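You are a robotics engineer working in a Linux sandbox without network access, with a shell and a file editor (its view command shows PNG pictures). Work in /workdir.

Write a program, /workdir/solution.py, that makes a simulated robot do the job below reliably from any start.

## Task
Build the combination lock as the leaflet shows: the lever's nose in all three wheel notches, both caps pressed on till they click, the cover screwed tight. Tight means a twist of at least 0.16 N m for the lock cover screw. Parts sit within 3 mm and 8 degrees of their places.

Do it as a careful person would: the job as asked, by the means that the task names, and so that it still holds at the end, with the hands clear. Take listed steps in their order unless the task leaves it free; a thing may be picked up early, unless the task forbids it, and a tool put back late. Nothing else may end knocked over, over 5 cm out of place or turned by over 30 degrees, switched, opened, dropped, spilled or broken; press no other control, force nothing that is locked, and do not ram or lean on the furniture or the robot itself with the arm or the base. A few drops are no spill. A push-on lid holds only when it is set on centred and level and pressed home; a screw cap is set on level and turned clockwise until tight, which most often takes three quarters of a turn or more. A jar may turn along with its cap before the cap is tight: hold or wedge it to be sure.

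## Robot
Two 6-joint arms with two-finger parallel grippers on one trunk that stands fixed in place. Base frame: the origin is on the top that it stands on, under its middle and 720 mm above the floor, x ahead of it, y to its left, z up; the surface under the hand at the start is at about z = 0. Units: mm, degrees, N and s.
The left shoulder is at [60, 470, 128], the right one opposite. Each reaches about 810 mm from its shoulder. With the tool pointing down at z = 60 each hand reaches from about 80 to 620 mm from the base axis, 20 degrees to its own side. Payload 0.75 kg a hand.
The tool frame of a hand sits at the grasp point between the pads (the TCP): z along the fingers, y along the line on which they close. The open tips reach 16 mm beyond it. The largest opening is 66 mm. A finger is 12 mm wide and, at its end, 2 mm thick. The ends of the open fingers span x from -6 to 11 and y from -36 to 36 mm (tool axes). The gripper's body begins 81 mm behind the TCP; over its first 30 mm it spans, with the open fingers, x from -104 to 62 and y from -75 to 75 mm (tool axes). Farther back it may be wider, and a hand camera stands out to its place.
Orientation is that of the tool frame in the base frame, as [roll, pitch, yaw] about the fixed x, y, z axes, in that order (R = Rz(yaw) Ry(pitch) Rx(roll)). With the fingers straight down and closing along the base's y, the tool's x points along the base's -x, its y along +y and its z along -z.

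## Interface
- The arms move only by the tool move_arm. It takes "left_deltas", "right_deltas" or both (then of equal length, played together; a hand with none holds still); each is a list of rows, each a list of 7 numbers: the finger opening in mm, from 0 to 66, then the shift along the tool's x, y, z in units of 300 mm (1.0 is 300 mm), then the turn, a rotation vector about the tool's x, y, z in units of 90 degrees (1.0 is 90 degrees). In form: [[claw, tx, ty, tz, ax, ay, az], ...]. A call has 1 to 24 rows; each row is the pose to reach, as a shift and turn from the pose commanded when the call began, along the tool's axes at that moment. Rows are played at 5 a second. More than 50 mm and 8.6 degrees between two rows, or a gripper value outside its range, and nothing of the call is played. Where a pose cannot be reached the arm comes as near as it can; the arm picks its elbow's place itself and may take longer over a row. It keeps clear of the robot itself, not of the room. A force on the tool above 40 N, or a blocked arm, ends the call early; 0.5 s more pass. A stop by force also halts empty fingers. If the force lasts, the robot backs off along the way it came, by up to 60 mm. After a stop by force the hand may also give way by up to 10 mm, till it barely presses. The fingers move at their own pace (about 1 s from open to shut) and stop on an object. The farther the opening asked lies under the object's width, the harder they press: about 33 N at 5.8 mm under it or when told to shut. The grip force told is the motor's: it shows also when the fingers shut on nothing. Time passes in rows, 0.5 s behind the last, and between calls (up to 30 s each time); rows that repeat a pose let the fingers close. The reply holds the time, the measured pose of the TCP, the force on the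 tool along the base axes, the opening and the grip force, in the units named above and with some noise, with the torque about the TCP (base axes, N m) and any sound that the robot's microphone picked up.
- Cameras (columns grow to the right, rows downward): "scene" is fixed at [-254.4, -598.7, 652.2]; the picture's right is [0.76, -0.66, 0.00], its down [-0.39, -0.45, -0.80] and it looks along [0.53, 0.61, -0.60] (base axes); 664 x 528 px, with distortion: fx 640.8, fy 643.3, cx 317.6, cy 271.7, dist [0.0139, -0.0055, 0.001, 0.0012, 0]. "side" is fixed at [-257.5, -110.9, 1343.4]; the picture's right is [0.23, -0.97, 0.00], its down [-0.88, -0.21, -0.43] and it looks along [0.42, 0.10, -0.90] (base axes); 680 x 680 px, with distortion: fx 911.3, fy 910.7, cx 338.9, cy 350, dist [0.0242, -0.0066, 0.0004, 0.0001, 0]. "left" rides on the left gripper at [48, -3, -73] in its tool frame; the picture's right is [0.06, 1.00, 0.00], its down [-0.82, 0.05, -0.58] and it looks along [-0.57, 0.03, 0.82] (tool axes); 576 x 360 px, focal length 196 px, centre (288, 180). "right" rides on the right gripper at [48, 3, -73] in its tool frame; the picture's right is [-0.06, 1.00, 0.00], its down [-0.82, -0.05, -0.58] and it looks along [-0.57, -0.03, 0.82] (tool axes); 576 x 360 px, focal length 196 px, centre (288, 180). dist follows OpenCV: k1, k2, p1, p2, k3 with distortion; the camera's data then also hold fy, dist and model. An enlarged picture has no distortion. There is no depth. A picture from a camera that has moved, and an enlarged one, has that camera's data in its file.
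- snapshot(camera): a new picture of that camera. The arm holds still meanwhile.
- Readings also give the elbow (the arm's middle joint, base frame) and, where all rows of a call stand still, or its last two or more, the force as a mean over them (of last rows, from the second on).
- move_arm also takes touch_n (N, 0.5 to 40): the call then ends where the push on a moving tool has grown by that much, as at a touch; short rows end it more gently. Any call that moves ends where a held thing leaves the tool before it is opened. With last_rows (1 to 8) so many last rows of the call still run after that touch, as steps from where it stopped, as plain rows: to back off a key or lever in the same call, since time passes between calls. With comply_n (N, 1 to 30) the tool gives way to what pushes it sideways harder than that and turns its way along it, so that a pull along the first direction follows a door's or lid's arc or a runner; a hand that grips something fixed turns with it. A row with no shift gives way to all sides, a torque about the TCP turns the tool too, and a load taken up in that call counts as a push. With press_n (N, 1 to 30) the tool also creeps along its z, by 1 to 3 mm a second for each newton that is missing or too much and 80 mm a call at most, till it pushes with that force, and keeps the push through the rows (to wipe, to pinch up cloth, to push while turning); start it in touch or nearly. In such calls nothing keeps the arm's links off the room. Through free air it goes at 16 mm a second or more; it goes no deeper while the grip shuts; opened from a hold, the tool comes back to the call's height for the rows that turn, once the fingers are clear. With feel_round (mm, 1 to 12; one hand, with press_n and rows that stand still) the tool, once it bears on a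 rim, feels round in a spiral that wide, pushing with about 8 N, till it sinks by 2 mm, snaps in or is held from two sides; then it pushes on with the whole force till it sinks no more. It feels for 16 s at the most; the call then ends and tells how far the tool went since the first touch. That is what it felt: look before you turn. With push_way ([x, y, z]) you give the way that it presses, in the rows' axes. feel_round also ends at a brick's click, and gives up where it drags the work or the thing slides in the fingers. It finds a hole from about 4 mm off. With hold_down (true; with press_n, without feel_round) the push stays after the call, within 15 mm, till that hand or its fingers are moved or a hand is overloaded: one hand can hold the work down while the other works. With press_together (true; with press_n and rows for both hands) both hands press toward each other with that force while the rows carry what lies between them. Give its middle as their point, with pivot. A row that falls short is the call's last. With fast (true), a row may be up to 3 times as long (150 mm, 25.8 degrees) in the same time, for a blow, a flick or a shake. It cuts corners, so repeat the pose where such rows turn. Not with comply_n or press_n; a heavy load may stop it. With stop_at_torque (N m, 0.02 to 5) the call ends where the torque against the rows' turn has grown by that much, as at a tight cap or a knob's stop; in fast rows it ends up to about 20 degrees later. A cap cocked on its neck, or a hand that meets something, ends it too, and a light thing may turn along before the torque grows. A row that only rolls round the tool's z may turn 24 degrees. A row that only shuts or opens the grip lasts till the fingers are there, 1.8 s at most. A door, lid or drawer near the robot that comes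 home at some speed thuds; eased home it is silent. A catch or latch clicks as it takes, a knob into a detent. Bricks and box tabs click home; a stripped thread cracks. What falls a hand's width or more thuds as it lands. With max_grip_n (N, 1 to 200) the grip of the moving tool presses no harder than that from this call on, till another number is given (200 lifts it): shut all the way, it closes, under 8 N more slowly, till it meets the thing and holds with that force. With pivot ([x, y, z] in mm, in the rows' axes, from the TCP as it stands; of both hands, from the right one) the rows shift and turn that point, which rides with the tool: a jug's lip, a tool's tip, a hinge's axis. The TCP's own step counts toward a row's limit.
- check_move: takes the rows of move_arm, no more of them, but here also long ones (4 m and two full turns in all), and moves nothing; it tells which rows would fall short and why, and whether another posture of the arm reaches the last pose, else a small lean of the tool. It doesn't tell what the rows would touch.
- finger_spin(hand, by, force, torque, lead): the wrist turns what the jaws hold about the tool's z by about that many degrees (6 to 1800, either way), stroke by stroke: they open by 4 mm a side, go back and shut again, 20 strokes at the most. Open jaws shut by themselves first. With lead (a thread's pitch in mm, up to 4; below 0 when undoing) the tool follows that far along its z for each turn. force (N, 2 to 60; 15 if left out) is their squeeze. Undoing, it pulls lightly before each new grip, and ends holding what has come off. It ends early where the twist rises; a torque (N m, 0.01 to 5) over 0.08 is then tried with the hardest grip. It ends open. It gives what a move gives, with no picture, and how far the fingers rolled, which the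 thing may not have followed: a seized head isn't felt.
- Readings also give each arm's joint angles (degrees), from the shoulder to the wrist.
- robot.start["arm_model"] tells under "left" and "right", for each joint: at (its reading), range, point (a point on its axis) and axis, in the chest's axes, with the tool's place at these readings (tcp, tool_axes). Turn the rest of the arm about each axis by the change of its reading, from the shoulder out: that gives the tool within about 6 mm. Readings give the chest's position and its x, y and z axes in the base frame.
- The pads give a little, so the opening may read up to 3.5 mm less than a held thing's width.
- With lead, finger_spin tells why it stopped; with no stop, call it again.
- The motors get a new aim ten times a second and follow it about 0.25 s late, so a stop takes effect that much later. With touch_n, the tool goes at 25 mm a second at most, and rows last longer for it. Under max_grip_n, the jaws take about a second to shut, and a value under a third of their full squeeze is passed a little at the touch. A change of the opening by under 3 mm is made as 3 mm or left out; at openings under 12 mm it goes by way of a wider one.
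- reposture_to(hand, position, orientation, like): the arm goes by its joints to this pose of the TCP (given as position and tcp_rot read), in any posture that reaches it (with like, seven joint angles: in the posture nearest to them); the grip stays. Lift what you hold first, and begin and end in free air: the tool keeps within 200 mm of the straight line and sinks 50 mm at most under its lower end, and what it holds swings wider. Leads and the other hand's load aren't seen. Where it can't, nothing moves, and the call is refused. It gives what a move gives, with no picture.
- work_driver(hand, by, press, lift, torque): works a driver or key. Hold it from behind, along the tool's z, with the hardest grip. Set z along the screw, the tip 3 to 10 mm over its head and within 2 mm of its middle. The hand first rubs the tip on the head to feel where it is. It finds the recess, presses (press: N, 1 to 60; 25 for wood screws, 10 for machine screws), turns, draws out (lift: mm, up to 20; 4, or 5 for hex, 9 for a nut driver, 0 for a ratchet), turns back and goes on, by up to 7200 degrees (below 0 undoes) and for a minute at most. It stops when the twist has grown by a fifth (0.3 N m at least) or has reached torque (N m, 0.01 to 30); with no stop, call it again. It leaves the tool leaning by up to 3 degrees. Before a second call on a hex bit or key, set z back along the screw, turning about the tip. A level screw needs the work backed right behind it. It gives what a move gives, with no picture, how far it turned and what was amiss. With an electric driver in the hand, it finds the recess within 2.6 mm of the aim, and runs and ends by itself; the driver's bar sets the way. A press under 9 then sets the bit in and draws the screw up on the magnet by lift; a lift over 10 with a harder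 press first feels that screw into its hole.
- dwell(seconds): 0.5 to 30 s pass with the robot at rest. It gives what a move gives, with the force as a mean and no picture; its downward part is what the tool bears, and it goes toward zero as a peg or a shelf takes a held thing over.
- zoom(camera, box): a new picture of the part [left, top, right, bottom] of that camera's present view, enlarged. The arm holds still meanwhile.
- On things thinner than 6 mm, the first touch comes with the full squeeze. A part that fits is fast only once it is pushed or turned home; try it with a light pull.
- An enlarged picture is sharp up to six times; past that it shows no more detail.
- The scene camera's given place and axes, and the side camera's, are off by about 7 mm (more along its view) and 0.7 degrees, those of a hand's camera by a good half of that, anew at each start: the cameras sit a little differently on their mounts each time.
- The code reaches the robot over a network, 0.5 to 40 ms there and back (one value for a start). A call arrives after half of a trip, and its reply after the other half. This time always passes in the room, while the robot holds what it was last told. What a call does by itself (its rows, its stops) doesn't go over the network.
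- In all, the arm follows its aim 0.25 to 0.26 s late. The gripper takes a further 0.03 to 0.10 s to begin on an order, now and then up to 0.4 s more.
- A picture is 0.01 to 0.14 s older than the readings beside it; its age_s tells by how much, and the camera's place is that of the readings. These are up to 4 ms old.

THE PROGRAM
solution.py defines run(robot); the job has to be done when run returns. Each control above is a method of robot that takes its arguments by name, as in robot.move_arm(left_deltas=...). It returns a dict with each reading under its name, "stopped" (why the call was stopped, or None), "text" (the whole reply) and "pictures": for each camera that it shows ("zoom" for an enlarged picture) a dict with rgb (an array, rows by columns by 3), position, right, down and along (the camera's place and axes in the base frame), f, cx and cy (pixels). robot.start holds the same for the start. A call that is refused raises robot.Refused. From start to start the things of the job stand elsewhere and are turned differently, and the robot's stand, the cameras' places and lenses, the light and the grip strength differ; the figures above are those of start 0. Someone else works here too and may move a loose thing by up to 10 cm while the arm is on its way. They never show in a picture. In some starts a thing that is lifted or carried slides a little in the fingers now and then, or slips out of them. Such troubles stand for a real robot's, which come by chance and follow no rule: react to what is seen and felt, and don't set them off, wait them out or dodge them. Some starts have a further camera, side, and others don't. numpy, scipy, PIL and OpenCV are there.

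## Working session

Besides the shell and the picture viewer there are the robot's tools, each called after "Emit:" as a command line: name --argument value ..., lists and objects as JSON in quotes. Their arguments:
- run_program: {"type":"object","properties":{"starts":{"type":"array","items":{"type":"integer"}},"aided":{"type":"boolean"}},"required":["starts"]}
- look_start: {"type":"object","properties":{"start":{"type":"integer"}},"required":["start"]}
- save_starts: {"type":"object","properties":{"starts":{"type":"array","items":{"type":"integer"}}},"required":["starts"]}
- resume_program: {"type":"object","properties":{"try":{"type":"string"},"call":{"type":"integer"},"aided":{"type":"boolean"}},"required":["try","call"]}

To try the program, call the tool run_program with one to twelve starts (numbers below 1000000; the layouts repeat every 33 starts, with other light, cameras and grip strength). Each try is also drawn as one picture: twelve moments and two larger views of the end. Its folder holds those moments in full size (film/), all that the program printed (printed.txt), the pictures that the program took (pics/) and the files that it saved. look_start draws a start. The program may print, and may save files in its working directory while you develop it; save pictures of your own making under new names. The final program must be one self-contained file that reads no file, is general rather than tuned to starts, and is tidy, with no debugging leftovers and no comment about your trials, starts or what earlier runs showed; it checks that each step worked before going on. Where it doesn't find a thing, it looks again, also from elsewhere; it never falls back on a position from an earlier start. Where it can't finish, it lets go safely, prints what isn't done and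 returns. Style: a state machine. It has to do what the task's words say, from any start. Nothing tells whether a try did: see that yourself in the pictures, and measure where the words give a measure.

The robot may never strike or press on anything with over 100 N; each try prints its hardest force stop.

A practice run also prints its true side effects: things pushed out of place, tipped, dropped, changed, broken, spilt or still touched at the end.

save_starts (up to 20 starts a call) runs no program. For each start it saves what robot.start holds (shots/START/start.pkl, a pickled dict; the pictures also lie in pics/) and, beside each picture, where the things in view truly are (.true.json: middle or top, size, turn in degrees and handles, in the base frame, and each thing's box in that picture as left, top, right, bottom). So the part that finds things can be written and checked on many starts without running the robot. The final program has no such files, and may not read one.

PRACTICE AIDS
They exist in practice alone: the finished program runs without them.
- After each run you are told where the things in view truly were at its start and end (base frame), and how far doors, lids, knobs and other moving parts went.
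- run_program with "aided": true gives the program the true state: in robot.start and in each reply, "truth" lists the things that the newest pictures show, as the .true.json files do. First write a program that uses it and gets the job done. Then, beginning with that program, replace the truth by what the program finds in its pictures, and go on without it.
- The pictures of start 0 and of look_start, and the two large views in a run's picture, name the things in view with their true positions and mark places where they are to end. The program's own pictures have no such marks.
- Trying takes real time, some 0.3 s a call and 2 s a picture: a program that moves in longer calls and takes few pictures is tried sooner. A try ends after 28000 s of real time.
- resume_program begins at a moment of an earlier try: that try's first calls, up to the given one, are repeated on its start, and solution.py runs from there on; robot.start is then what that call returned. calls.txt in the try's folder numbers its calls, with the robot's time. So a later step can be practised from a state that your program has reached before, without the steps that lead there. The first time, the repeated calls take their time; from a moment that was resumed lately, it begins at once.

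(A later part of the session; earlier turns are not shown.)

```bash
cd /workdir && cat src/80_job.py
```

```text
# ---------------------------------------------------------------- the job

NUDGES = [(-1.3, 0), (1.3, 0), (0, 1.3), (0, -1.3), (0, 0), (-2.6, 0), (2.6, 0),
          (-1.5, 1.8), (1.5, -1.8), (-1.5, -1.8), (1.5, 1.8)]
TIGHT_TORQUE, DRIVER_PUSH, SCREW_HEAD, MAX_TROUBLES = 0.33, 13.0, (0, 0, 4.1), 12


class Job(Handling):
    """The state machine: every state is a method that returns the next one."""

    def __init__(self, robot):
        super().__init__(robot)
        self.slack_screws = [part for part in self.bench.parts if part.kind is screw]
        self.driver_home = self.fetch = None
        self.shunned, self.troubles = [], []
        self.laps = self.pecks = self.rounds = self.clicks = 0
        self.tries = Counter()
        self.over_seat = self.felt_home = self.looked_closer = False

    def run(self, state):
        while state:
            try:
                if checkpoint(self, state): break #dev
                state = state()
            except (Trouble, ValueError, IndexError, cv2.error) as trouble:
                note_trouble(state, trouble) #dev
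                state = self.recover(state, trouble)
        self.report()

    def recover(self, failed, trouble):
        """The state to go on with after a step has failed."""
        self.troubles.append(str(trouble))
        if self.move:
            self.shunned += [pose @ self.move.grip for pose in (self.move.start, self.move.goal)]
        if len(self.troubles) > MAX_TROUBLES + 4:
            return None
        return self.clear if self.held is None or failed == self.put_back else self.put_back

    def count(self, step, most):
        """Give up on a step that keeps coming round."""
        self.tries[step] += 1
        if self.tries[step] > most:
            raise Trouble(f'too many tries to {step} the {self.part.name}')

    def report(self):
        undone = [f'fit the {part.name}' for part in self.bench.parts if not part.fitted]
        undone += [f'tighten {part.name}' for part in self.slack_screws]
        if self.driver_home is not None and not self.driver_is_home():
            undone.append('put the screwdriver back')
        if undone:
            print(f'Not done: {", ".join(undone)}. The last trouble: {self.troubles[-1]}.')
        else:
            print('The lock is built.')

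    def driver_is_home(self):
        pose = self.bench.driver.pose
        return pose is not None and (norm(apply(pose, DRIVER.middle) - apply(self.driver_home, DRIVER.middle)) < 20
                                     and angle_between(pose[:3, Z], self.driver_home[:3, Z]) < 12)

    # ------------------------------------------------------------ finding things

    def survey(self):
        """Photograph the bench with both hands, calibrate them and find all things."""
        views = []
        self.laps += 1
        self.move = None
        for arm in self.arms:
            self.park(self.partner(arm))
            arm.opening, arm.mount = WIDE_OPEN, arm.told_mount
            arm.regain_step()
            box = (SURVEY_BOX * np.tile(arm.frame, 2)).astype(int).tolist()
            for joints in survey_postures(arm, self.laps - 1):
                if not arm.follow(([joints], 40)):
                    raise Trouble('the arm was stopped during the survey')
                views.append(View(arm, self.link.call('zoom', camera=arm.side, box=box)['pictures']['zoom']))
            arm.follow(([arm.inverse(parking(arm))], 40))
        error = calibrate(self.arms, views)
        note('CAL', error, [arm.offset for arm in self.arms], [pose_step(shift(*-arm.shoulder) @ arm.stand) for arm in self.arms]) #dev
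        if error > 1.5:
            raise Trouble('the cameras could not be calibrated')
        self.bench.take_stock(Survey(views))
        edge_maps.cache_clear()
        self.tries.clear()
        return self.choose

    def choose(self):
        part = next((part for part in self.bench.parts if not part.fitted), self.bench.driver)
        if part is not self.part:
            self.part, self.shunned, self.clicks = part, [], self.link.clicks
            self.tries.clear()
        if not self.slack_screws and self.driver_is_home():
            return self.finish
        return self.plan

    def plan(self):
        """Choose arm and grip, and a place to set the part down if no one grip takes it all the way."""
        part, bench, finishers = self.part, self.bench, self.arms
        self.move = None
        if part.pose is None:
            return self.look_closer
        self.count('plan for', 10)
        if part is not bench.driver:
            goal = self.lock @ part.target
        elif self.slack_screws:
            finishers = [max(self.arms, key=lambda arm: norm(arm.shoulder - bench.lock.middle))]
            goal = shift(300, 0, 210) @ rot(Z, 90 * finishers[0].sign) @ rot(Y, 60) @ shift(z=-120)
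        else:
            goal = self.driver_home
        hides_lock = part.kind is cover and norm(part.middle - bench.lock.middle) < 80
        for trim in (0, 8, 16):
            self.space = bench.space(part, trim)
            self.space.shunned = self.shunned
            task = self.space, self.arms, finishers, part.kind, part.pose, goal, hides_lock or part.kind.leans(part.pose)
            move = plan_move(*task, [])
            if move.cost > 2 * MOVE_COST:
                move = plan_move(*task, self.stations())
            if np.isfinite(move.cost):
                break
        else:
            if not self.looked_closer:
                part.leads.insert(0, part.middle[:2])
                return self.look_closer
            raise Trouble(f'no grip leads the {part.name} to its place')
        self.move, part.pose = move, move.start
        m = move; note('PLAN', part.name, m.arm.side, round(m.cost, 1), 'final' if m.final else m.goal[:3, 3], 'tilts', [round(float(angle_between((p @ m.grip)[:3, 2], -UP))) for p in (m.start, m.goal)], m.arm.inverse(m.start @ m.grip).round(), m.arm.inverse(m.goal @ m.grip).round(), 'pt', inv(m.grip)[:3, 3]) #dev
        self.park(self.partner(move.arm))
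        return self.preview if part.kind is cover and move.final else self.approach

    def preview(self):
        """Sight the lock from where the cover will go on, since the cover will hide it."""
        seat = inv(self.lock) @ self.move.goal
        self.hover(self.arm, shift(z=HOVER) @ self.move.goal @ self.move.grip, jaw_opening(self.move.width))
        self.sight_lock()
        self.move.goal = self.lock @ seat
        return self.approach

    def approach(self):
        """Bring the open hand over the part and see exactly how it lies."""
        part, move = self.part, self.move
        self.hover(self.arm, shift(z=HOVER) @ part.pose @ move.grip, jaw_opening(move.width))
        view = look(self.arm, part.shape, part.pose, 10)
        spread = (3, 3, 0.7, 0.3, 0.3, 4)
        found = fit(part.shape, part.pose, [view], spread, 2.5, others=self.others)
        note('AT', part.name, round(found.score, 2), found.seen) #dev
        if part.kind in HOLLOW_KINDS:
            flipped = fit(part.shape, found.pose @ part.shape.flip, [view], spread, 1.5, others=self.others)
            note('  hollow', round(hollowness(part.shape, found.pose, [view], self.others), 2), 'flipped', round(flipped.score, 2), round(part.pose[2, 2], 1)) #dev
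            if flipped.score - found.score > 0.3 * hollowness(part.shape, found.pose, [view], self.others) + 0.02:
                part.pose = flipped.pose
                return self.plan
        if found.score < (0.25 if self.looked_closer else 0.42):
            part.leads.insert(0, part.middle[:2])
            return self.look_closer
        part.pose = found.pose
        return self.grasp

    def look_closer(self):
        """Go to the next spot where the part may be, and look at it from several sides."""
        part, bench, views = self.part, self.bench, []
        part.pose = self.move = None
        if not part.leads:
            raise Trouble(f'the {part.name} is not to be seen')
        spot = part.leads.pop(0)
        self.space = bench.space()
        point = np.r_[spot, min(self.space.height[map_cells(spot)], 85) + 5]
        arm, tools = max(((arm, self.space.vantages(arm, point)) for arm in self.arms),
                         key=lambda option: len(option[1]) - norm(option[0].shoulder - point) / 1000)
        self.park(self.partner(arm))
        arm.opening = WIDE_OPEN
        for tool in tools:
            self.travel(arm, tool)
            views.append(take_view(arm, point + (part.shape.radius + 25) * STAR))
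        self.looked_closer = bench.identify(part, spot, views)
        return self.plan

    # ------------------------------------------------------------ picking and placing

    def grasp(self):
        part, move, arm = self.part, self.move, self.arm
        grasp = part.pose @ move.grip
        clear = apply(part.pose, part.shape.corners)[:, Z].max() - apply(grasp, (0, 0, FINGER_TIP))[Z] + 3
        arm.land(grasp, 1.3, clear, tries=3)
        arm.grip(0)
        miss = apply(inv(arm.pose), grasp[:3, 3]) * (1, 0, 1)
        note('  grip', arm.read('grip_width'), arm.read('grip_force'), 'miss', miss) #dev
        if not -6 < arm.read('grip_width') - move.width < 1.5:
            raise Trouble(f'the fingers did not close on the {part.name} as they should')
        self.held = self.gripped = shift(*miss) @ inv(move.grip)
        self.looked_closer = False
        if part.kind is driver and self.driver_home is None:
            self.driver_home = part.pose
        self.rise(arm, HOVER)
        if move.final and part.kind is not driver:
            return self.align
        return self.hand_over if move.final and self.slack_screws else self.set_down

    def set_down(self):
        part, move, arm = self.part, self.move, self.arm
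        self.carry(shift(z=24) @ move.goal)
        arm.land(shift(z=9) @ move.goal @ inv(self.held), 2.0, tries=2)
        corners = apply(move.goal, part.shape.corners)
        part.pose = shift(z=min(self.space.height[map_cells(corners)].max() - corners[:, Z].min(), 0)) @ move.goal
        tool = part.pose @ inv(self.held)
        arm.go(shift(z=1 + self.least_lift(shift(z=1) @ tool, 4)) @ tool, 3)
        self.let_go()
        if part.kind.leans(part.pose):
            part.leads = [part.middle[:2]]
            return self.look_closer
        view = look(arm, part.shape, part.pose, 15)
        found = likeliest([fit(part.shape, part.pose, [view], (reach, reach, 0.3, 0.3, 0.3, 8), reach, others=self.others)
                           for reach in (2.5, 7)])
        note('DOWN', part.name, round(found.score, 2)) #dev
        part.pose, part.leads = found.pose, []
        return self.choose

    # ------------------------------------------------------------ fitting a part

    def align(self):
        part = self.part
        self.seat = shift(z=-part.drop) @ inv(self.lock) @ self.move.goal
        self.nudge, self.pecks, self.rounds, self.felt_home = np.zeros(2), 0, 0, False
        self.carry(shift(z=part.entry + 26) @ self.lock @ self.seat)
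        self.over_seat = True
        self.arm.land(self.home(part.entry + 12), 1.0, tries=1)
        self.sight_held()
        return self.enter

    def enter(self):
        """Bring the part onto its pin or into its hole."""
        part = self.part
        self.arm.land(self.home(part.entry + 3), 0.8)
        if not self.lower(part.entry - 5) and self.height() > part.entry - 2:
            return self.peck
        return {post_cap: self.press, lever_cap: self.press, screw: self.push_in}.get(part.kind, self.insert)

    def peck(self):
        """Lift off the rim and aim a little to the side."""
        arm = self.arm
        arm.go(self.home(self.part.entry + 12), 6)
        if self.pecks == len(NUDGES):
            raise Trouble(f'the {self.part.name} does not find its way in')
        if not arm.in_step:
            arm.regain_step()
        self.sight_held()
        self.nudge = apply(rot(Z, heading(arm.pose[:3, X])), (*NUDGES[self.pecks], 0))[:2]
        self.pecks += 1
        note('  PECK', self.nudge) #dev
        return self.enter

    def press(self):
        """Push a cap on until it clicks."""
        for depth in (1, 4, 7, 10, 13):
            if self.link.clicks == self.clicks:
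                self.lower(-depth)
        if self.link.clicks == self.clicks:
            return self.peck
        self.arm.go(self.home(self.height()), 5)
        self.let_go()
        return self.inspect

    def push_in(self):
        """Push a screw down its hole until it stands on the thread."""
        for height in self.part.drop - np.array([2, 5, 8, 11]):
            self.lower(height)
            if self.height() > height + 5:
                break
        if self.height() > self.part.drop + 3.5:
            return self.peck
        self.arm.go(self.home(self.height() - 1), 3)
        self.let_go()
        return self.run_down

    def insert(self):
        """Take the part down as far as the fingers can follow it."""
        part = self.part
        lowest = self.least_lift(self.home(), part.drop + 1)
        beyond = 12 if part.kind is cover else 4    # the arm springs up as the lock takes the cover's weight
        for height in np.r_[np.arange(self.height() - 8, lowest + 2, -8), lowest]:
            if not (self.lower(height, beyond) or self.wiggle(beyond) and self.lower(height, beyond)):
                break
        if self.height() > lowest + 10:
            return self.peck
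        self.felt_home = self.height() < 2.5
        self.let_go()
        return self.inspect

    def run_down(self):
        """Turn the standing screw in with the fingertips, stroke by stroke."""
        opening, choices = jaw_opening(11), []
        self.over_seat, self.rounds = True, self.rounds + 1
        tools = rot(Z, np.arange(0, 360, 5)) @ shift(z=FINGER_TIP + 0.7) @ DOWN @ shift(x=-1)
        for arm in self.arms:
            rolls = np.nan_to_num(arm.inverse(self.lock @ self.part.seat @ tools)[:, 5], nan=999)
            tool = tools[abs(rolls + 150 * arm.sign).argmin()]
            cost = self.space.posture_cost(arm, shift(z=np.array([0, 45])) @ self.lock @ self.part.seat @ tool).max()
            choices.append((cost + (arm is not self.arm), arm, tool))
        _, arm, tool = min(choices, key=lambda choice: choice[0])
        self.move.arm = arm
        self.park(self.partner(arm))
        self.hover(arm, shift(z=30) @ self.lock @ self.part.seat @ tool, opening)
        self.sight_seated()
        arm.land(self.lock @ self.part.seat @ tool, 0.7, clear=12)
        for _ in range(8):
            if arm.grip(0) < 7 or not arm.roll(300 * arm.sign):
                break   # the fingers have slid off the head, as they do once it is seated
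            note('  stroke', arm.read('grip_width'), arm.read('torque'), (arm.pose @ inv(tool))[:3, 3] - (self.lock @ self.part.seat)[:3, 3]) #dev
            arm.grip(opening)
            arm.roll(-300 * arm.sign)
        self.let_go()
        return self.inspect

    def inspect(self):
        """See how the part sits in the lock; take it again if it sits wrong."""
        part = self.part
        self.over_seat = False
        view, height = self.sight_seated()
        if part.kind is screw and self.rounds < (3 if height > 3 else 1):
            return self.run_down
        if part.kind is wheel:
            part.pose = find_notch(part.pose, view, self.others)
        if not self.sits_well(height):
            part.pose = shift(z=-np.clip(height, 0, 2)) @ part.pose
            return self.plan
        if part.kind is bolt:
            self.follow_bolt(view)
        part.fitted = True
        self.bench.place_lock(self.lock)
        return self.choose

    def sits_well(self, height):
        kind = self.part.kind
        if kind in (post_cap, lever_cap):
            return self.link.clicks > self.clicks
        turn = pose_step(inv(self.lock @ self.seat) @ self.part.pose)[3:]
        note('TURN', turn, 'height', round(height, 1), self.felt_home) #dev
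        return (height < (6 if self.felt_home or kind is screw else 3.5)
                and (kind.round or abs(turn[Z]) < (2.5 if kind is wheel else 4))
                and (kind is not cover or norm(turn[:2]) < 1.3))

    def follow_bolt(self, view):
        """The lever and its cap go where the bolt's pin really is."""
        found = fit(BOLT, self.lock @ self.part.seat, [view], (0.7, 0.7, 0.05, 0.02, 0.02, 1), 1.5, others=self.others)
        change = inv(self.lock) @ found.pose @ inv(self.part.seat)
        note('BOLT', pose_step(inv(self.lock @ self.part.seat) @ found.pose)) #dev
        for rider in self.bench.parts:
            if rider.kind in (bolt, lever, lever_cap):
                rider.seat = shift(*apply(change, rider.seat[:3, 3]) - rider.seat[:3, 3]) @ rider.seat

    # ------------------------------------------------------------ the screwdriver

    def hand_over(self):
        """Pass the screwdriver to the hand that will hold it from behind."""
        move, taker = self.move, self.partner(self.arm)
        self.fetch = move
        self.carry(shift(z=14) @ move.goal)
        self.arm.land(move.goal @ inv(self.held), 2, tries=1)
        grips = rot(Z, np.array([90, 270])) @ AXIAL_GRIP
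        grip = grips[np.nanargmin(abs(taker.inverse(move.goal @ grips)[:, 5]))]
        self.take_over(Move(taker, move.goal, move.goal, grip, HANDLE_WIDTH), 100)
        return self.aim_driver

    def aim_driver(self):
        """Bring the tip over the head of the next screw."""
        arm, target = self.arm, self.slack_screws[0]
        self.count('aim', 14)
        head = apply(target.pose, SCREW_HEAD)
        pose = self.driving_pose(head)
        self.carry(shift(z=24) @ pose)
        arm.land(shift(z=10) @ pose @ inv(self.held), 1.0, tries=1)
        view = take_view(arm, head + 22 * STAR)
        self.sight_driver(view)
        found = fit(SCREW, target.pose, [view], (2, 2, 0.3, 0.1, 0.1, 0.1), 2.5, others=self.bench.others())
        note('  tip in hand', self.held[:3, 3] - self.gripped[:3, 3], 'head', round(found.score, 2), found.pose[:3, 3] - target.pose[:3, 3]) #dev
        target.pose = found.pose
        return self.tighten

    def tighten(self):
        """Press the tip into the head and turn until the torque rises."""
        arm, target = self.arm, self.slack_screws[0]
        head = apply(target.pose, SCREW_HEAD)
        pose = self.driving_pose(head)
        note('  lean', angle_between(pose[:3, 2], UP)) #dev
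        arm.land(shift(z=5) @ pose @ inv(self.held), 0.8)
        arm.go(shift(z=-1) @ pose @ inv(self.held), 3)
        note('  on', (arm.pose @ self.held)[:3, 3] - head, arm.read('wrist_force')) #dev
        arm.go(shift(z=-3) @ pose @ inv(self.held), 1, DRIVER_PUSH)
        note('  in', (arm.pose @ self.held)[:3, 3] - head, arm.read('wrist_force')) #dev
        joints = arm.inverse(shift(z=-3) @ pose @ rot(Z, -np.arange(4, 280, 4)) @ inv(self.held))
        if arm.send([arm.command_for(row, DRIVER_PUSH) for row in joints], stop_at_torque=TIGHT_TORQUE):
            arm.aim = joints[-1]
        stalled = 'torque' in (self.link.reading['stopped'] or '')
        tip = (arm.pose @ self.held)[:3, 3] - head
        note('TIGHTEN', stalled, tip, 'turned', arm.joints[5] - joints[0, 5], self.link.reading['stopped']) #dev
        self.check_hold()
        arm.go(shift(z=16) @ arm.pose, 4)
        if stalled and norm(tip[:2]) < 7 and tip[Z] < 3:
            self.slack_screws.pop(0)
        return self.aim_driver if self.slack_screws else self.hand_back

    def hand_back(self):
        """Give the screwdriver back to the hand that fetched it."""
        self.rise(self.arm, 20)
        self.carry(shift(z=14) @ self.move.start)
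        self.arm.land(self.move.start @ inv(self.held), 2, tries=1)
        fetch = self.fetch
        self.take_over(Move(fetch.arm, fetch.start, fetch.start, fetch.grip, fetch.width), 70)
        return self.set_down

    # ------------------------------------------------------------ backing out and ending

    def put_back(self):
        """After a failed step, set down what is still in the fingers."""
        self.arm.grip(0)
        if self.holding():
            self.over_seat = False
            if self.move.width == HANDLE_WIDTH:
                self.hand_back()
            else:
                self.rise(self.arm, max(self.part.mouth + 8 - apply(self.arm.pose @ self.held, self.part.shape.corners)[:, Z].min(), 0))
            self.move.goal = plan_retreat(self.space, self.move, self.part.kind, self.stations())
            self.set_down()
        return self.clear

    def clear(self):
        """Let go, and lift both hands away for a new look."""
        if self.move:
            if self.holding():
                self.feel_down()
            self.let_go()
            if self.over_seat:
                return self.inspect
        for arm in self.arms:
            self.rise(arm, max(170 - arm.pose[Z, 3], 0))
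            arm.regain_step()
            try:
                self.park(arm)
            except Trouble:
                arm.follow(([arm.inverse(parking(arm))], 25))
        return self.survey if len(self.troubles) < MAX_TROUBLES else None

    def finish(self):
        self.space = self.bench.space()
        for arm in self.arms:
            self.park(arm)


def run(robot):
    job = Job(robot)
    job.run(job.survey)
```

```bash
cd /workdir && cat src/60_space.py src/50_parts.py
```

```text
# ---------------------------------------------------------------- free space and planning in it

CELL, MAP_CORNER, MAP_SHAPE = 1.5, np.array([-150.0, -570.0]), (560, 880)
LEVELS = np.r_[0:30:2, 30:102:3, 102:200:12, 230, 600]
HOVER, MOVE_COST = 45.0, 3.0
BEST_UPWARD = np.array([0.12, 0, -1])   # in tool axes: a slight lean puts the camera more nearly overhead


def map_cells(points):
    cells = np.clip(np.rint((points[..., :2] - MAP_CORNER) / CELL), 0, np.subtract(MAP_SHAPE, 1)).astype(int)
    return cells[..., 0], cells[..., 1]


def draw_solids(things):
    """A height map of (shape, pose) pairs."""
    height = np.zeros(MAP_SHAPE, np.float32)
    solids = [apply(pose, solid) for shape, pose in things for solid in shape.solids]
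    for solid in sorted(solids, key=lambda corners: corners[:, Z].max()):
        outline = cv2.convexHull(np.rint(16 * (solid[:, 1::-1] - MAP_CORNER[::-1]) / CELL).astype(np.int32))
        cv2.fillConvexPoly(height, outline, float(solid[:, Z].max()), shift=4)
    return height


def reshaped(mask, operation, deep, wide):
    """A mask on the map, opened, closed or grown with an oval of this size."""
    oval = cv2.getStructuringElement(cv2.MORPH_ELLIPSE, (int(wide / CELL) | 1, int(deep / CELL) | 1))
    return cv2.morphologyEx(mask.astype(np.uint8), operation, oval)


def footprints(things, grow):
    return reshaped(draw_solids(things) > 0, cv2.MORPH_DILATE, 2 * grow + 1, 2 * grow + 1)


def robot_body():
    """The room that the robot keeps free round its mast and shoulders."""
    shape = Shape(50.0)
    for radius, top in ((56, 70), (38, 110), (20, 590)):
        shape.lathe((radius, 0), (radius, top))
    for side, (radius, top) in product((-1, 1), ((118, 80), (88, 130), (50, 190))):
        shape.lathe((radius, 0), (radius, top), at=(60, 470 * side))
    return shape, np.eye(4)


def lattice(near, far, counts):
    """Points that fill the block between two four-cornered sections."""
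    u, v, w = (t[:, None] for t in grid(*[np.linspace(0, 1, count) for count in counts]))
    a, b, c, d = near[:, None] * (1 - w) + far[:, None] * w
    return (a * (1 - u) + b * u) * (1 - v) + (d * (1 - u) + c * u) * v


@lru_cache(maxsize=None)
def hand_points(opening):
    blocks = []
    for side in (-1, 1):
        tip, knuckle, root, _ = finger_corners(opening, side)
        blocks += [lattice(tip, knuckle, (4, 2, 10)), lattice(knuckle, root, (5, 3, 4))]
    for spans in HOUSING:
        blocks.append(np.transpose(grid(*[np.linspace(a, b, int((b - a) / 22) + 2) for a, b in spans])))
    return np.vstack(blocks)


class Space:
    """Where things stand, as heights and as the room to the side at each level."""

    def __init__(self, obstacles, things):
        self.height = np.maximum(obstacles, draw_solids([robot_body(), *things]))
        self.shunned = []   # tool poses near which something went wrong
        self.rooms = np.array([(4 * CELL * np.minimum(cv2.distanceTransform(
            (self.height <= level).astype(np.uint8), cv2.DIST_L2, 5), 42)).astype(np.uint8) for level in LEVELS])

    def room(self, points, below=0.0):
        """How far points, lowered by `below`, are from the nearest thing beside them."""
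        cells, z = map_cells(points), points[..., Z] - below
        level = np.minimum(np.searchsorted(LEVELS, z), len(LEVELS) - 1)
        return np.where(z >= self.height[cells], self.rooms[level, *cells] / 4, 0)

    def crowding(self, tools, points, margin=0.0):
        """0 where points that ride with the tool have ample room, up to 1 where little; inf where they hit."""
        back = np.maximum(FINGER_TIP - points[:, Z], 0)
        spare = self.room(apply(tools, points), 0.3 + 0.05 * back + margin) - (0.5 + 0.05 * back + margin)
        tight = (1 - spare / (4 + 0.08 * back)).max(-1, initial=0)
        return np.where(tight < 1, tight ** 2, np.inf)

    def posture_cost(self, arm, tools):
        """How awkward tool poses are for an arm; inf where it cannot take them."""
        joints = np.nan_to_num(arm.inverse(tools), nan=999)
        slack = np.minimum(joints - JOINT_LOW, JOINT_HIGH - joints)
        cost = (2 * np.clip(1 - slack / 30, 0, 1) ** 2 + (joints * [0, 0, 0, 1 / 120, 0, 1 / 250]) ** 2).sum(-1)
        elbow_room = self.room(arm.frames(joints)[0][..., :3, 3])
        return np.where((slack > 0).all(-1) & (elbow_room > 40), cost, np.inf)

    def hand_cost(self, arm, tools, openings):
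        """The cost of bringing an open hand down to each of some tool poses."""
        cost = np.maximum(self.posture_cost(arm, tools), self.posture_cost(arm, shift(z=HOVER + 15) @ tools))
        for opening in set(openings):
            rows = np.flatnonzero((openings == opening) & np.isfinite(cost))
            for chunk in np.array_split(rows, len(rows) // 500 + 1):
                cost[chunk] += 4 * self.crowding(tools[chunk], hand_points(opening))
        for pose in self.shunned:
            probes = apply(tools, 20 * np.eye(3)) - apply(pose, 20 * np.eye(3))
            cost += 2 * np.exp(-(probes ** 2).sum((1, 2)) / 300)
        return cost

    def clearings(self, count, keep_off):
        """Level, open spots between the arms where a part can be set down."""
        x, y = grid(np.arange(90, 400, 10), np.arange(-160, 260, 10))
        cells = map_cells(np.c_[x, y])
        spots = np.c_[x, y, self.height[cells]]
        level = (ndimage.minimum_filter(self.height, 41)[cells] > spots[:, Z] - 1) & (spots[:, Z] < 15)
        level &= footprints(keep_off, 25)[cells] == 0
        room = np.minimum(self.room(spots, -2), 60) + 0.5 * self.room(spots, -40)
        worth = np.where(level & (self.room(spots, -2) > 28), room - 0.3 * norm(spots[:, :2] - (130, 10), axis=1), -1e9)
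        chosen = []
        while len(chosen) < count and worth.max() > -1e9:
            chosen.append(spots[worth.argmax()])
            worth[norm(spots - chosen[-1], axis=1) < 50] = -1e9
        return chosen

    def bears(self, shape, pose):
        """Whether a thing has a level floor under it and some room round it."""
        points = apply(pose, shape.skin)
        points[:, Z] = points[:, Z].min() + 2
        return np.ptp(self.height[map_cells(points)]) < 1 and self.room(points).min() > 8

    def stations(self, kind, keep_off):
        """Poses in which a part can be let go over a clearing."""
        poses = [shift(*spot + 1.5 * UP) @ rest for spot in self.clearings(4, keep_off)
                 for rest in kind.attitudes(30, kind.topples)]
        return [pose for pose in poses if self.bears(kind.shape, pose)]

    def vantages(self, arm, point):
        """Tool poses from which the hand's camera sees a point from near by and from up to three sides."""
        tools, way, slant = camera_poses(arm, point, 180)
        cost = self.hand_cost(arm, tools, np.full(len(tools), WIDE_OPEN)) + abs(slant - 25) / 8
        chosen = []
        while len(chosen) < 3 and np.isfinite(cost.min()):
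            best = cost.argmin()
            chosen.append(tools[best])
            cost[abs(wrap(way - way[best])) < 80] = np.inf
        return chosen

    def route(self, arm, T, points, heights):
        """Waypoints to a pose, at the first of some heights that keeps the points of hand and load clear."""
        goal = arm.inverse(T)
        ends = arm.forward(np.array([arm.aim, goal]))
        probes = np.vstack([np.zeros(3), points[points[:, Z] > -10][::12]])
        middle = arm.inverse(shift(300, -150 * arm.sign, 220) @ DOWN)
        for margin, via, height in product((14, 4), ([], [middle]), heights):
            first, last = (raised(arm, end, height) for end in ends)
            path = np.array([arm.aim, first, *via, last, goal])
            if np.isnan(path).any():
                continue
            tools = arm.forward(arm.between(path, 15))
            away = norm((apply(tools, probes)[:, None] - apply(ends, probes))[..., :2], axis=-1).max(2).min(1)
            tools, margins = tools[away > 6], np.minimum(margin, 0.4 * (away[away > 6, None] - 6))
            if np.isfinite(self.crowding(tools, points, margins) + self.posture_cost(arm, tools)).all():
                return path[1:]
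        raise Trouble('there is no clear way')


def camera_poses(arm, point, distance):
    """Tool poses that show a point above the fingers, with the side and the slant from which each looks."""
    yaw, way, slant = grid(np.arange(0, 360, 15), np.arange(0, 360, 30), (8, 18, 28))
    looks = rot(Z, way) @ rot(Y, slant) @ rot(Z, yaw - way) @ DOWN @ shift(z=-distance) @ rot(Y, 10)
    return shift(*point) @ looks @ shift(*-arm.mount[:3, 3]), way, slant


def raised(arm, T, height):
    """Joints for a pose lifted to at least `height`, drawn in if the arm is too short."""
    if T[Z, 3] >= height:
        return arm.inverse(T)
    T = shift(z=height - T[Z, 3]) @ T
    wrist = apply(T, (0, 0, -HAND_LENGTH)) - arm.shoulder
    excess = max(norm(wrist[:2]) - np.sqrt(595 ** 2 - wrist[Z] ** 2), 0)
    return arm.inverse(shift(*-excess * unit(wrist[:2])) @ T)


def jaw_opening(width):
    return np.minimum(np.ceil(width + 10), WIDE_OPEN)


@dataclass
class Move:
    """One pick and place: the part's pose at both ends and the tool's pose on the part."""
    arm: Arm
    start: np.ndarray
    goal: np.ndarray
    grip: np.ndarray
    width: float
    final: bool = False
    cost: float = 0.0


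def grip_costs(space, arm, kind, poses, tilt_scale):
    """For each pose of a part and each grip the least cost, and the spin of the part that gives it."""
    turned = poses[:, None] @ kind.spins
    upward = np.einsum('psi,gij->psgj', turned[..., Z, :3], kind.grips[:, :3, :3])
    tilt, roll = angle_between(upward, -UP), 90 - angle_between(upward, np.eye(3)[Y])
    least_roll = abs(roll).min((1, 2), keepdims=True)
    pose, spin, grip = index = np.nonzero((tilt < 58) & (abs(roll) < least_roll + 8))
    cost = np.full(tilt.shape, np.inf)
    cost[index] = (space.hand_cost(arm, turned[pose, spin] @ kind.grips[grip], jaw_opening(kind.widths[grip]))
                   + (angle_between(upward[index], BEST_UPWARD) / tilt_scale) ** 2 + (roll[index] / 15) ** 2
                   + kind.costs[grip])
    return cost.min(1), cost.argmin(1)


def plan_retreat(space, move, kind, stations):
    """Where to set down a part that is in hand: on a clearing, else where it came from."""
    poses = np.array([move.start, *(station @ spin for station in stations for spin in kind.spins)])
    tools = poses @ move.grip
    cost = (angle_between(tools[:, :3, Z], -UP) / 35) ** 2
    rows = np.flatnonzero((cost < 2.7) & (abs(tools[:, Z, Y]) < 0.3))
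    cost = cost[rows] + space.hand_cost(move.arm, tools[rows], np.full(len(rows), jaw_opening(move.width)))
    cost[rows == 0] += 4 * MOVE_COST
    return poses[rows[cost.argmin()]] if np.isfinite(cost).any() else move.start


def plan_move(space, arms, finishers, kind, pose, seat, awkward, stations):
    """The first move of the cheapest chain that takes a part to its seat, by way of `stations` if need be.

    A part that lies awkwardly is better set down first.
    """
    poses = np.array([pose, *stations, seat])
    tables = []
    for arm in arms:
        loose, seated = grip_costs(space, arm, kind, poses[:-1], 35), grip_costs(space, arm, kind, poses[-1:], 14)
        tables.append([np.vstack(pair) for pair in zip(loose, seated)])
    cost, spin = map(np.array, zip(*tables))
    cost[[arm not in finishers for arm in arms], -1] = np.inf
    to_go = np.r_[np.full(len(poses) - 1, np.inf), 0]
    fees = MOVE_COST * np.array([1 + 3 * kind.leans(station) for station in stations])
    for _ in range(4):
        onward = cost + to_go[:, None]
        to_go[1:-1] = fees + (cost + onward.min(1, keepdims=True)).min((0, 2))[1:-1]
    onward[:, -1] += 4 * MOVE_COST * awkward
    total = MOVE_COST + cost[:, :1] + onward
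    a, goal, g = np.unravel_index(total.argmin(), total.shape)
    return Move(arms[a], poses[0] @ kind.spins[spin[a, 0, g]], poses[goal] @ kind.spins[spin[a, goal, g]],
                kind.grips[g], kind.widths[g], goal == len(poses) - 1, total[a, goal, g])


# ---------------------------------------------------------------- the lock and its parts
# The lock's frame stands on the bench under the main post, its x axis towards the bolt's end.

PILLARS, THIN_PIN, BOLT_PIN, LEVER_PIN = ((76, -31), (-34, 32)), (36, 31), (72, 0), (46.5, 0)


def base_shape():
    shape = Shape(2.5).box((-73, 117), (-60, 60), (0, 22.6), 1.8).box((-43.6, 87), (-42.1, 42.1), (22, 28), 0.7)
    shape.lathe((11, 29), (11, 34)).lathe((6, 34), (6, 74.8), (4.5, 76.3))
    shape.lathe((3, 29), (3, 54.3), (2, 55.3), at=THIN_PIN).lathe((3.5, 29), (3.5, 40.2), (2.5, 41.2), at=BOLT_PIN)
    for place in PILLARS:
        shape.lathe((6.9, 29), (6.9, 81.8), at=place).ring(3, 81.8, place)
    return shape.box((58, 84), (12.5, 17.5), (29, 34.8), 1).box((58, 84), (-17.5, -12.5), (29, 34.8), 1)


def notched(shape):
    return shape.lines((26.6, 4.5, 5), (19, 4.5, 5), (19, -4.5, 5), (26.6, -4.5, 5))


def cap_shape(radius, bore):
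    return Shape(0.8).lathe((radius, 0), (radius, 10.6), (radius - 1.2, 12.3)).ring(radius, 7.6).ring(bore, 0)


def bolt_shape():
    shape = Shape(1.5).box((-15.5, 28.5), (-12, 12), (0, 17.5), 1).box((-36.3, -15), (-12, 12), (0, 4.5), 1)
    return shape.lathe((3.5, 4.5), (3.5, 35.3), (2.5, 36.3), at=(-25.5, 0)).ring(4.8, 17.5)


def lever_shape():
    shape = Shape(1.0).box((-8.9, 8.9), (-8.9, 8.9), (0, 23), 1).box((8, 26), (-3, 3), (0, 23), 1)
    return shape.ring(4.2, 23).ring(4.2, 0)


def cover_shape():
    shape = Shape(3.0).box((-69, 69), (-46, 46), (0, 62), 2).lathe((14.1, 62), (14.1, 78)).ring(3.5, 78)
    for x, y in PILLARS:
        shape.ring(3.4, 62, (x - 22, y))
    return shape


def driver_shape():
    """The screwdriver, standing on its tip."""
    shape = Shape(2.0).lathe((0.8, 0), (2.3, 5), (2.3, 99.5), smooth=True).ring(2.3, 12.7).ring(2.3, 99.5)
    shape.lathe((8.5, 99.5), (12.7, 102.5), (13.7, 107.5), (12.6, 118.5), (12.9, 124.3), smooth=True).ring(12.9, 124.3)
    handle = (12.9, 124.3), (16, 142.5), (16.4, 162.5), (16.9, 185.2), (16.3, 192.5), (14.7, 198.7), (4, 202.2)
    return shape.lathe(*handle, smooth=True).ring(16.9, 185.2)


BASE, BOLT, LEVER, COVER, DRIVER = base_shape(), bolt_shape(), lever_shape(), cover_shape(), driver_shape()
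WHEEL = notched(Shape(1.5).lathe((27, 0), (27, 5), gap=9.6).ring(14.2, 5).ring(6.45, 5))
NOTCH = notched(Shape(0.7))
NOTCH.solids = WHEEL.solids
TRAY = Shape(6.0).box((-113.6, 113.6), (-85, 85), (0, 9.6))
BOARD = Shape(5.0).box((-82, 82), (-90, 90), (0, 9.8)).box((45, 71), (-90, 0), (9.8, 16), 1)
BOARD.lathe((2.5, 9.8), (2.5, 18), at=(57.3, 60))
PEG = Shape(5.0).lathe((10, 0), (10, 18)).lathe((5, 18), (5, 25))
LEAFLET = Shape(200.0)
for slab in range(10):
    LEAFLET.box((16 * slab - 8, 300), (-232, 232), (0, 26 * (slab + 1)))
POST_CAP, LEVER_CAP = cap_shape(10.5, 6.5), cap_shape(8.0, 4.0)
SPACER = Shape(1.0).lathe((12.4, 0), (12.4, 4)).ring(7.0, 4)
DISC = Shape(1.2).lathe((17.6, 0), (17.6, 5.5), (17, 6)).ring(6.6, 6)
SPRING = Shape(0.8).lathe((6.05, 0), (6.05, 16)).ring(3.6, 16).ring(3.6, 0)
PLUNGER = Shape(0.8).lathe((6.8, 0), (6.8, 18.7), (4, 21.8)).ring(6.8, 11.2).ring(3.5, 0)
SCREW = Shape(0.6).lathe((2, -12), (3, -10.5), (3, 0)).lathe((5.5, 0), (5.5, 3), (4.3, 4.1))


def grips(point, width, depths, turns=(0, 180), tilts=range(-180, 180, 5), across=(PAD_MIDDLE,), skews=(0,)):
    """Tool poses that pinch a part at `point`, the tips `depths` beyond it; with their widths and costs."""
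    turn, tilt, skew, depth, x = grid(turns, tilts, skews, depths, across)
    poses = shift(*point) @ rot(Z, turn) @ rot(Y, tilt) @ DOWN @ rot(Z, skew) @ shift(-x, 0, depth - FINGER_TIP)
    costs = 0.25 * (max(depths) - depth) + 0.1 * abs(x - PAD_MIDDLE) + 2 * (skew != 0)
    return poses, np.full(len(poses), width), costs


def round_grips(shape, height, depths):
    """Grips across a small round part, and from end to end for moving it while it lies."""
    return [grips((0, 0, height), shape.breadth, depths, (0,)),
            grips(shape.middle, 2 * shape.middle[Z], (3,), (0,), (-90, 90), skews=(90,))]


class Kind:
    """A kind of part: its shape, the turns that leave it the same, how it can lie and be held."""

    def __init__(self, shape, holds=(), rests=(0,), round_=True, reversible=False, topples=()):
        self.shape, self.round = shape, round_
        self.topples = [self.grounded(rot(Y, turn)) for turn in topples]    # let go like this, it falls on its side
        if holds:
            self.grips, self.widths, self.costs = (np.concatenate(column) for column in zip(*holds))
        self.spins = rot(Z, np.arange(0.0, 360, 15 if round_ else 360))
        if reversible:
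            self.spins = np.vstack([self.spins, shape.flip @ self.spins])
        self.rests = [self.grounded(turn if np.ndim(turn) else rot(Y, turn)) for turn in rests]

    def grounded(self, turn):
        """The pose with this turn whose middle is over the origin and that touches the plane z = 0."""
        centred = shift(*-apply(turn, self.shape.middle)) @ turn
        return shift(z=-apply(centred, self.shape.corners)[:, Z].min()) @ centred

    def attitudes(self, step, more=()):
        """Its rests, turned about the vertical in steps."""
        return [rot(Z, turn) @ rest for rest in (*self.rests, *more)
                for turn in np.arange(0, 360, 360 if self.round and abs(rest[Z, Z]) > 0.999 else step)]

    def leans(self, pose):
        """Whether it lies otherwise than it would on a level floor."""
        return angle_between((np.array(self.rests)[:, None] @ self.spins)[..., Z, :3], pose[Z, :3]).min() > 5


RIM_TURNS = [turn for turn in range(0, 360, 10) if 25 < (turn + 90) % 180 < 155]
wheel = Kind(WHEEL, [grips((0, 0, 2.5), 54, (7.5, 4.5, 1.9), RIM_TURNS, (-20, -10, 0, 10, 20))], round_=False)
spacer = Kind(SPACER, [grips((0, 0, 2), 24.8, (7, 4, 1.5), (0,), (-20, -10, 0, 10, 20))], reversible=True)
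disc = Kind(DISC, [grips((0, 0, 3), 35.2, (7.5, 4.5, 2.4), (0,), (-20, -10, 0, 10, 20))])
post_cap = Kind(POST_CAP, round_grips(POST_CAP, 6.5, (4.5, 2.5)), (0, 90, 180))
lever_cap = Kind(LEVER_CAP, round_grips(LEVER_CAP, 6.5, (4.5, 2.5)), (0, 90, 180))
spring = Kind(SPRING, round_grips(SPRING, 9, (6.5, 4, 2)), (0, 90), reversible=True)
plunger = Kind(PLUNGER, round_grips(PLUNGER, 11, (7, 4, 2)), (0, 90, 180))
screw = Kind(SCREW, [grips((0, 0, 1.5), 11, (3.5, 2.5), (0,), across=(2, PAD_MIDDLE, 5.5)),
                     grips((0, 0, 1), 11.5, (3,), (0,), (-76, 76), skews=(-25, 25)),
                     grips((0, 0, -4), 15.5, (2.4,), (0,), (-76, 76), skews=(-65, 65, 90)),
                     grips((0, 0, -6), 6, (1.5,), (0,), (-150, -135, 135, 150, 180))], (76, 180), topples=(105, 118))
bolt = Kind(BOLT, [*(grips((x, 0, 12), 24, (4,)) for x in (0, 10, 16, 22)),
                   grips((-0.2, 0, 13), 57.5, (3,), (90, 270), range(-60, 61, 5))],
            (0, rot(X, 90), rot(X, -90), 90, 199), round_=False)
lever = Kind(LEVER, [grips((0, 0, 13), 17.8, (7, 3)), grips((8.5, 0, 11.5), 35, (3,), (90, 270))],
             (0, rot(X, 90), -90), round_=False, reversible=True)
cover = Kind(COVER, [grips((0, 0, 70), 28.2, (6,), range(0, 360, 15), (-10, 0, 10))], round_=False)
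driver = Kind(DRIVER, [grips((0, 0, 112), 27, (9, 6), (0,), (-116, -104, 104, 116))], (87,))
AXIAL_GRIP, HANDLE_WIDTH = shift(z=141) @ DOWN @ shift(x=-1), 32.0
base, tray, board = (Kind(shape, round_=False) for shape in (BASE, TRAY, BOARD))

# Colours as logarithms of red over green, blue over green and green, all relative to the bench top.
BRASS, STEEL, COPPER, BRONZE = (0.29, -0.8, 0.4), (0.08, -0.02, 1.0), (0.69, -0.57, -0.2), (0.24, -0.42, -0.25)
RED, BLUE, LIME, GREEN = (1.1, -0.15, -0.4), (-0.35, 0.54, 0.05), (-0.52, -0.54, 0.2), (-0.2, -0.26, -0.04)
BLACK, WOOD = (0.07, 0.02, -0.64), (0.34, -0.4, 0.2)


@dataclass(eq=False)
class Part:
    name: str
    kind: Kind
    colour: tuple
    seat: np.ndarray = None     # its place in the lock's frame
    mouth: float = 0.0          # the height at which it first meets what it goes onto
    drop: float = 0.0           # how far above the seat it may be let go
    pose: np.ndarray = None
    leads: list = field(default_factory=list)   # spots where it may lie
    fitted: bool = False

    @property
    def shape(self):
        return self.kind.shape

    @property
    def middle(self):
        return apply(self.pose, self.shape.middle)

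    @property
    def target(self):
        return shift(z=self.drop) @ self.seat

    @property
    def entry(self):
        return self.mouth - self.seat[Z, 3]


def leaflet():
    """The parts in the order in which they go in."""
    parts = []
    for level, (metal, colour) in enumerate((('brass', BRASS), ('steel', STEEL), ('copper', COPPER))):
        parts += [Part(f'{metal} wheel', wheel, colour, shift(z=34 + 9 * level), 76.3, 3),
                  Part(f'spacer {level + 1}', spacer, LIME, shift(z=39 + 9 * level), 76.3, 8)]
    return parts + [
        Part('drive disc', disc, BLACK, shift(z=61), 76.3, 3),
        Part('post cap', post_cap, RED, shift(z=68.5), 76.3),
        Part('bolt', bolt, STEEL, shift(*BOLT_PIN, 30), 41.2),
        Part('lever', lever, BRASS, shift(*LEVER_PIN, 35) @ rot(Z, 180), 65.5),
        Part('lever cap', lever_cap, BLUE, shift(*LEVER_PIN, 57.7), 65.5),
        Part('spring', spring, STEEL, shift(*THIN_PIN, 29), 55.3, 10),
        Part('plunger', plunger, BRASS, shift(*THIN_PIN, 45), 55.3),
        Part('cover', cover, GREEN, shift(22, 0, 23), 82),
        *[Part(f'screw {k + 1}', screw, STEEL, shift(*place, 85), 97, 6) for k, place in enumerate(PILLARS)]]
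```

```bash
cd /workdir && cat dev/ctx.py dev/plan.py; ls runs/029_start3 | head -30; grep -n "FOUND screw\|PLAN" runs/029_start3/notes.txt | cut -c1-250 | head -40
```

```text
"""replay context of a dev run: R = Run('028_start3'); R.job(call), R.view(job, call), R.lines(regex)"""
from dev.off import *
import core, gzip, re
class _U(pickle.Unpickler):
    def persistent_load(s, k): return vars(core).get(k)
    def find_class(s, m, n): return getattr(core, n) if not m.startswith(('numpy', 'collections', 'builtins')) else super().find_class(m, n)
class Run:
    def __init__(s, run):
        s.d = d = '/workdir/runs/' + run; s.L = L = pickle.load(open(d + '/log.pkl', 'rb'))
        fs = sorted((f for f in glob.glob(d + '/pics/*.png') if '/000_' not in f), key=lambda f: int(os.path.basename(f).split('_')[0]))
        s.files = dict(zip([i for i, l in enumerate(L) if l[0] in ('snapshot', 'zoom')], fs))
        s.states = sorted(int(f.split('_')[-1][:-4]) for f in glob.glob(d + '/state_*.pkl'))
        s.notes = [(int(l[1:l.index(']')]), l[l.index(']') + 1:].strip()) for l in open(d + '/notes.txt') if re.match(r'\[\d+\]', l)]
    def lines(s, pat): return [(n, l) for n, l in s.notes if re.search(pat, l)]
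    def job(s, call):
        n = max(k for k in s.states if k <= call)
        with gzip.open(f'{s.d}/state_{n}.pkl') as f: job = _U(f).load()[0]
        for a in job.arms:
            if not hasattr(a, 'stand'): a.stand = shift(*a.shoulder)
        job.link.reading = s.reading(call); return job
    def reading(s, call): return next(r for n, kw, r in s.L[call::-1] if 'left_position' in r)
    def view(s, job, call):
        n, kw, r = s.L[call]; job.link.reading = s.reading(call)
        p = dict(list(r['pictures'].values())[0]); p['rgb'] = cv2.imread(s.files[call])[..., ::-1].copy()
        return View(job.arms[kw['camera'] == 'right'], p)
def overlay(v, things, others=()):
    im = np.clip(v.rgb[..., ::-1] * min(2., 110 / np.median(v.rgb)), 0, 255).astype('uint8').copy()
    for shape, pose in things:
        for p in seen_edges(shape, pose, v, others)[1]: cv2.circle(im, tuple((p * 16).astype(int)), 10, (0, 255, 0), -1, cv2.LINE_AA, 4)
    return im
"""offline: plan and route every move of every layout on the detected maps (perfect arms)"""
from dev.off import *
from dev.fake import Fake
import core
runs=RUNS[int(sys.argv[1])::2] if sys.argv[1] in '01' else sys.argv[1:]
for run in runs:
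    out,H,_=pickle.load(open(f'/tmp/det_{run}.pkl','rb')); job=Job(Fake(0)); B=job.bench; B.obstacles=H; t0=time.time(); line=[]
    for p in [B.lock,B.board,B.tray,B.driver]+B.parts: p.pose=out[p.name]
    job.driver_home=B.driver.pose
    def goto(arm,T,load=None):
        pts=hand_points(arm.opening) if load is None else np.vstack([hand_points(job.move.width),load])
        path=job.space.route(arm,T,pts,HIGH_WAYS if load is None else LOW_WAYS); arm.aim=path[-1]
    job.park=lambda arm: norm(arm.forward(arm.aim)[:3,3]-parking(arm)[:3,3])>30 and goto(arm,parking(arm))
    for a in job.arms: a.aim=a.inverse(parking(a))
    def one(p):
        job.part=p; job.tries.clear(); s=''
        while True:
            job.looked_closer=True; job.plan(); m=job.move; a=m.arm; s+=f'{a.side[0]}{m.cost:.0f}'; a.opening=jaw_opening(m.width); held=inv(m.grip); job.held=held
            stage[0]='to pick'; goto(a,shift(z=HOVER+14)@m.start@m.grip); a.aim=raised(a,m.start@m.grip,(m.start@m.grip)[2,3]+HOVER)
            up=p.entry-p.drop+26 if m.final and p.kind is not driver else 14 if m.final and job.slack_screws else 24
            stage[0]='carry'; goto(a,shift(z=up)@m.goal@m.grip,apply(held,p.shape.skin)); p.pose=m.goal if m.final or not p.kind.leans(m.goal) else shift(*p.kind.shape.middle*0+np.r_[m.goal[:2,3],0])@rot(Z,heading(m.goal[:3,2]))@p.kind.rests[0]; s+="T"*(not m.final and bool(p.kind.leans(m.goal)))
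            if m.final: return s
    stage=['']
    for p in B.parts+[B.driver]:
        try:
            s=one(p)
            if p.kind is driver:
                m=job.move; giver=m.arm; t=job.partner(giver); G=rot(Z,np.array([90,270]))@AXIAL_GRIP; g=G[np.nanargmin(abs(t.inverse(m.goal@G)[:,5]))]
                job.space=B.space(); stage[0]='taker'; goto(t,shift(z=14)@m.goal@g@shift(z=-100)); t.aim=t.inverse(m.goal@g)
                giver.aim=giver.inverse(m.goal@m.grip@shift(z=-100)); stage[0]='giver off'; job.park(giver); job.space=B.space(p)
                job.move=Move(t,m.goal,m.goal,g,32.); job.held=inv(g)
                for sc in job.slack_screws:
                    stage[0]='drive '+sc.name; P=job.driving_pose(apply(sc.pose,SCREW_HEAD)); s+=f' lean{angle_between(P[:3,2],UP):.0f}'
                    goto(t,shift(z=24)@P@g,apply(job.held,DRIVER.skin)); t.aim=t.inverse(shift(z=16)@P@rot(Z,-60)@g)
                T=t.forward(t.aim); t.aim=raised(t,T,T[2,3]+20); stage[0]='back'; goto(t,shift(z=14)@m.goal@g,apply(job.held,DRIVER.skin))
                job.space=B.space(); stage[0]='cross'; goto(giver,shift(z=14)@m.goal@m.grip@shift(z=-70))
            if p.kind is driver or any(int(x)>(11 if len(s)>3 else 7) for x in __import__('re').findall(r'\d+',s)): line.append(f'{p.name[:3]}{p.name[-1]} {s}')
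        except Trouble as e:
            line.append(f'{p.name}: !!{stage[0]} {e}')
        if p.kind is not driver: p.fitted=True; B.place_lock(B.lock.pose)
    print(run[9:],'%.0fs'%(time.time()-t0),'lock',B.lock.pose[:2,3].round(),' | '.join(line),flush=True)
calls.txt
film
film.png
log.pkl
notes.txt
ov001.jpg
ov002.jpg
ov003.jpg
ov004.jpg
ov005.jpg
ov006.jpg
ov007.jpg
ov008.jpg
ov009.jpg
ov010.jpg
ov011.jpg
ov012.jpg
ov013.jpg
ov014.jpg
ov015.jpg
ov016.jpg
ov017.jpg
ov018.jpg
ov019.jpg
ov020.jpg
ov021.jpg
ov022.jpg
ov023.jpg
ov024.jpg
ov025.jpg
12:[95] FOUND screwdriver [(101, -64, 0.76, 0.08), (426, -144, 0.75, 0.57)] [ 427.4  -256.36    6.53  -67.57   66.69   71.26]
22:[95] FOUND screw 1 [(101, -14, 0.34, 0.41), (383, -35, 0.28, 0.39), (525, -360, 0.21, 0.0), (374, -182, 0.18, 0.02), (308, 215, 0.16, 0.0), (350, -181, 0.15, 0.04), (523, -357, 0.15, 0.0), (272, 214, 0.14, 0.22), (400, -57, 0.14, 0.0), (11, -111, 
23:[95] FOUND screw 2 [(383, -35, 0.28, 0.39), (525, -360, 0.21, 0.0), (374, -182, 0.18, 0.02), (308, 215, 0.16, 0.0), (350, -181, 0.15, 0.04), (523, -357, 0.15, 0.0), (272, 214, 0.14, 0.22), (400, -57, 0.14, 0.0), (11, -111, 0.13, 0.0), (391, -151, 
27:[95] PLAN brass wheel left 3.1 final tilts [10, 10] [ 20.  13. 115.  -3.  62. -17.] [ 63.  31.  80.  -2.  78. -17.] pt [ 3.07 -0.   10.76]
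66:[119] PLAN spacer 1 left 3.1 final tilts [10, 10] [16. 27. 93.  6. 70. 28.] [ 62.  31.  79.  -1.  80. -12.] pt [ 3.15  0.   10.77]
106:[144] PLAN steel wheel left 3.2 final tilts [10, 10] [ 47.   5. 127. -12.  50. -77.] [ 63.  30.  80.  -2.  79. -17.] pt [ 3.07 -0.   10.76]
141:[164] PLAN spacer 2 left 3.1 final tilts [10, 10] [ 28.  31.  84.  -5.  73. -30.] [61. 30. 78.  1. 81.  1.] pt [ 3.15  0.   10.77]
174:[182] PLAN copper wheel left 3.1 final tilts [10, 10] [ 23.   1. 132.   5.  57.  16.] [ 63.  30.  79.  -2.  81. -17.] pt [ 3.07 -0.   10.76]
209:[202] PLAN spacer 3 left 3.1 final tilts [10, 10] [11. 24. 97. -0. 69. -4.] [61. 30. 77.  1. 83.  1.] pt [ 3.15  0.   10.77]
245:[223] PLAN drive disc left 3.1 final tilts [10, 10] [ 30.  20. 103.   1.  67.  -0.] [ 62.  29.  78.  -2.  82. -12.] pt [ 2.98  0.   11.25]
278:[241] PLAN post cap left 3.2 final tilts [5, 5] [83. 42. 65.  6. 73. 81.] [61. 25. 82.  1. 78.  1.] pt [ 2.93  0.   17.78]
316:[263] PLAN bolt right 4.2 final tilts [15, 15] [ 39.  31.  85. -17.  61. -97.] [ 61.  23.  93.   9.  51. 146.] pt [21.64  0.   29.09]
350:[283] PLAN lever right 3.4 final tilts [0, 0] [ 44.  -0. 130.   0.  50. -65.] [ 67.  41.  58.  -0.  80. -24.] pt [ 3.5  0.  21.8]
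387:[306] PLAN lever cap right 3.2 final tilts [5, 5] [ 76.   7. 124.  -0.  53.   1.] [64. 39. 59.  5. 81. 93.] pt [ 2.93  0.   17.78]
422:[325] PLAN spring right 16.8 [156.93 -64.     7.55] tilts [5, 5] [46. 26. 93. -4. 57. 47.] [ 76.  20. 103.   6.  55. -77.] pt [12.47  0.   11.02]
439:[339] PLAN spring right 13.1 [100.   60.   17.5] tilts [50, 40] [  55.   28.  108.   56.   66. -131.] [ 75.  27. 103.  57.  33.  89.] pt [9.29 0.   6.91]
455:[352] PLAN spring left 3.1 final tilts [5, 5] [ 82.  22. 102.   6.  58.  63.] [58. 35. 71.  4. 77. 42.] pt [ 2.72  0.   18.27]
488:[371] PLAN plunger right 4.3 final tilts [15, 15] [  46.   46.   58.  -12.   65. -130.] [ 58.  43.  56.  15.  78. 100.] pt [ 0.65  0.   19.43]
525:[394] PLAN cover left 3.2 final tilts [10, 10] [ 47.  37.  64.  -9.  82. -70.] [58. 28. 74.  9. 83. 57.] pt [-8.66  0.   78.74]
580:[532] FOUND screw 1 [(101, -14, 0.28, 0.4), (384, -35, 0.27, 0.39), (442, 389, 0.15, 0.01), (-1, -118, 0.14, 0.0), (211, -107, 0.12, 0.15), (243, -97, 0.12, 0.0), (540, -503, 0.12, 0.22), (532, -491, 0.11, 0.0), (450, 333, 0.11, 0.02), (217, -89,
581:[532] FOUND screw 2 [(384, -35, 0.27, 0.39), (442, 389, 0.15, 0.01), (-1, -118, 0.14, 0.0), (211, -107, 0.12, 0.15), (243, -97, 0.12, 0.0), (540, -503, 0.12, 0.22), (532, -491, 0.11, 0.0), (450, 333, 0.11, 0.02), (217, -89, 0.11, 0.0), (366, 366,
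598:[726] FOUND screw 1 [(286, -80, 0.18, 0.0), (101, -15, 0.16, 0.42), (280, 358, 0.14, 0.03), (241, -90, 0.13, 0.01), (366, 368, 0.12, 0.01), (450, 331, 0.12, 0.01), (278, -256, 0.11, 0.02), (442, 389, 0.11, 0.01), (-2, -110, 0.09, 0.0), (318, 212,
```

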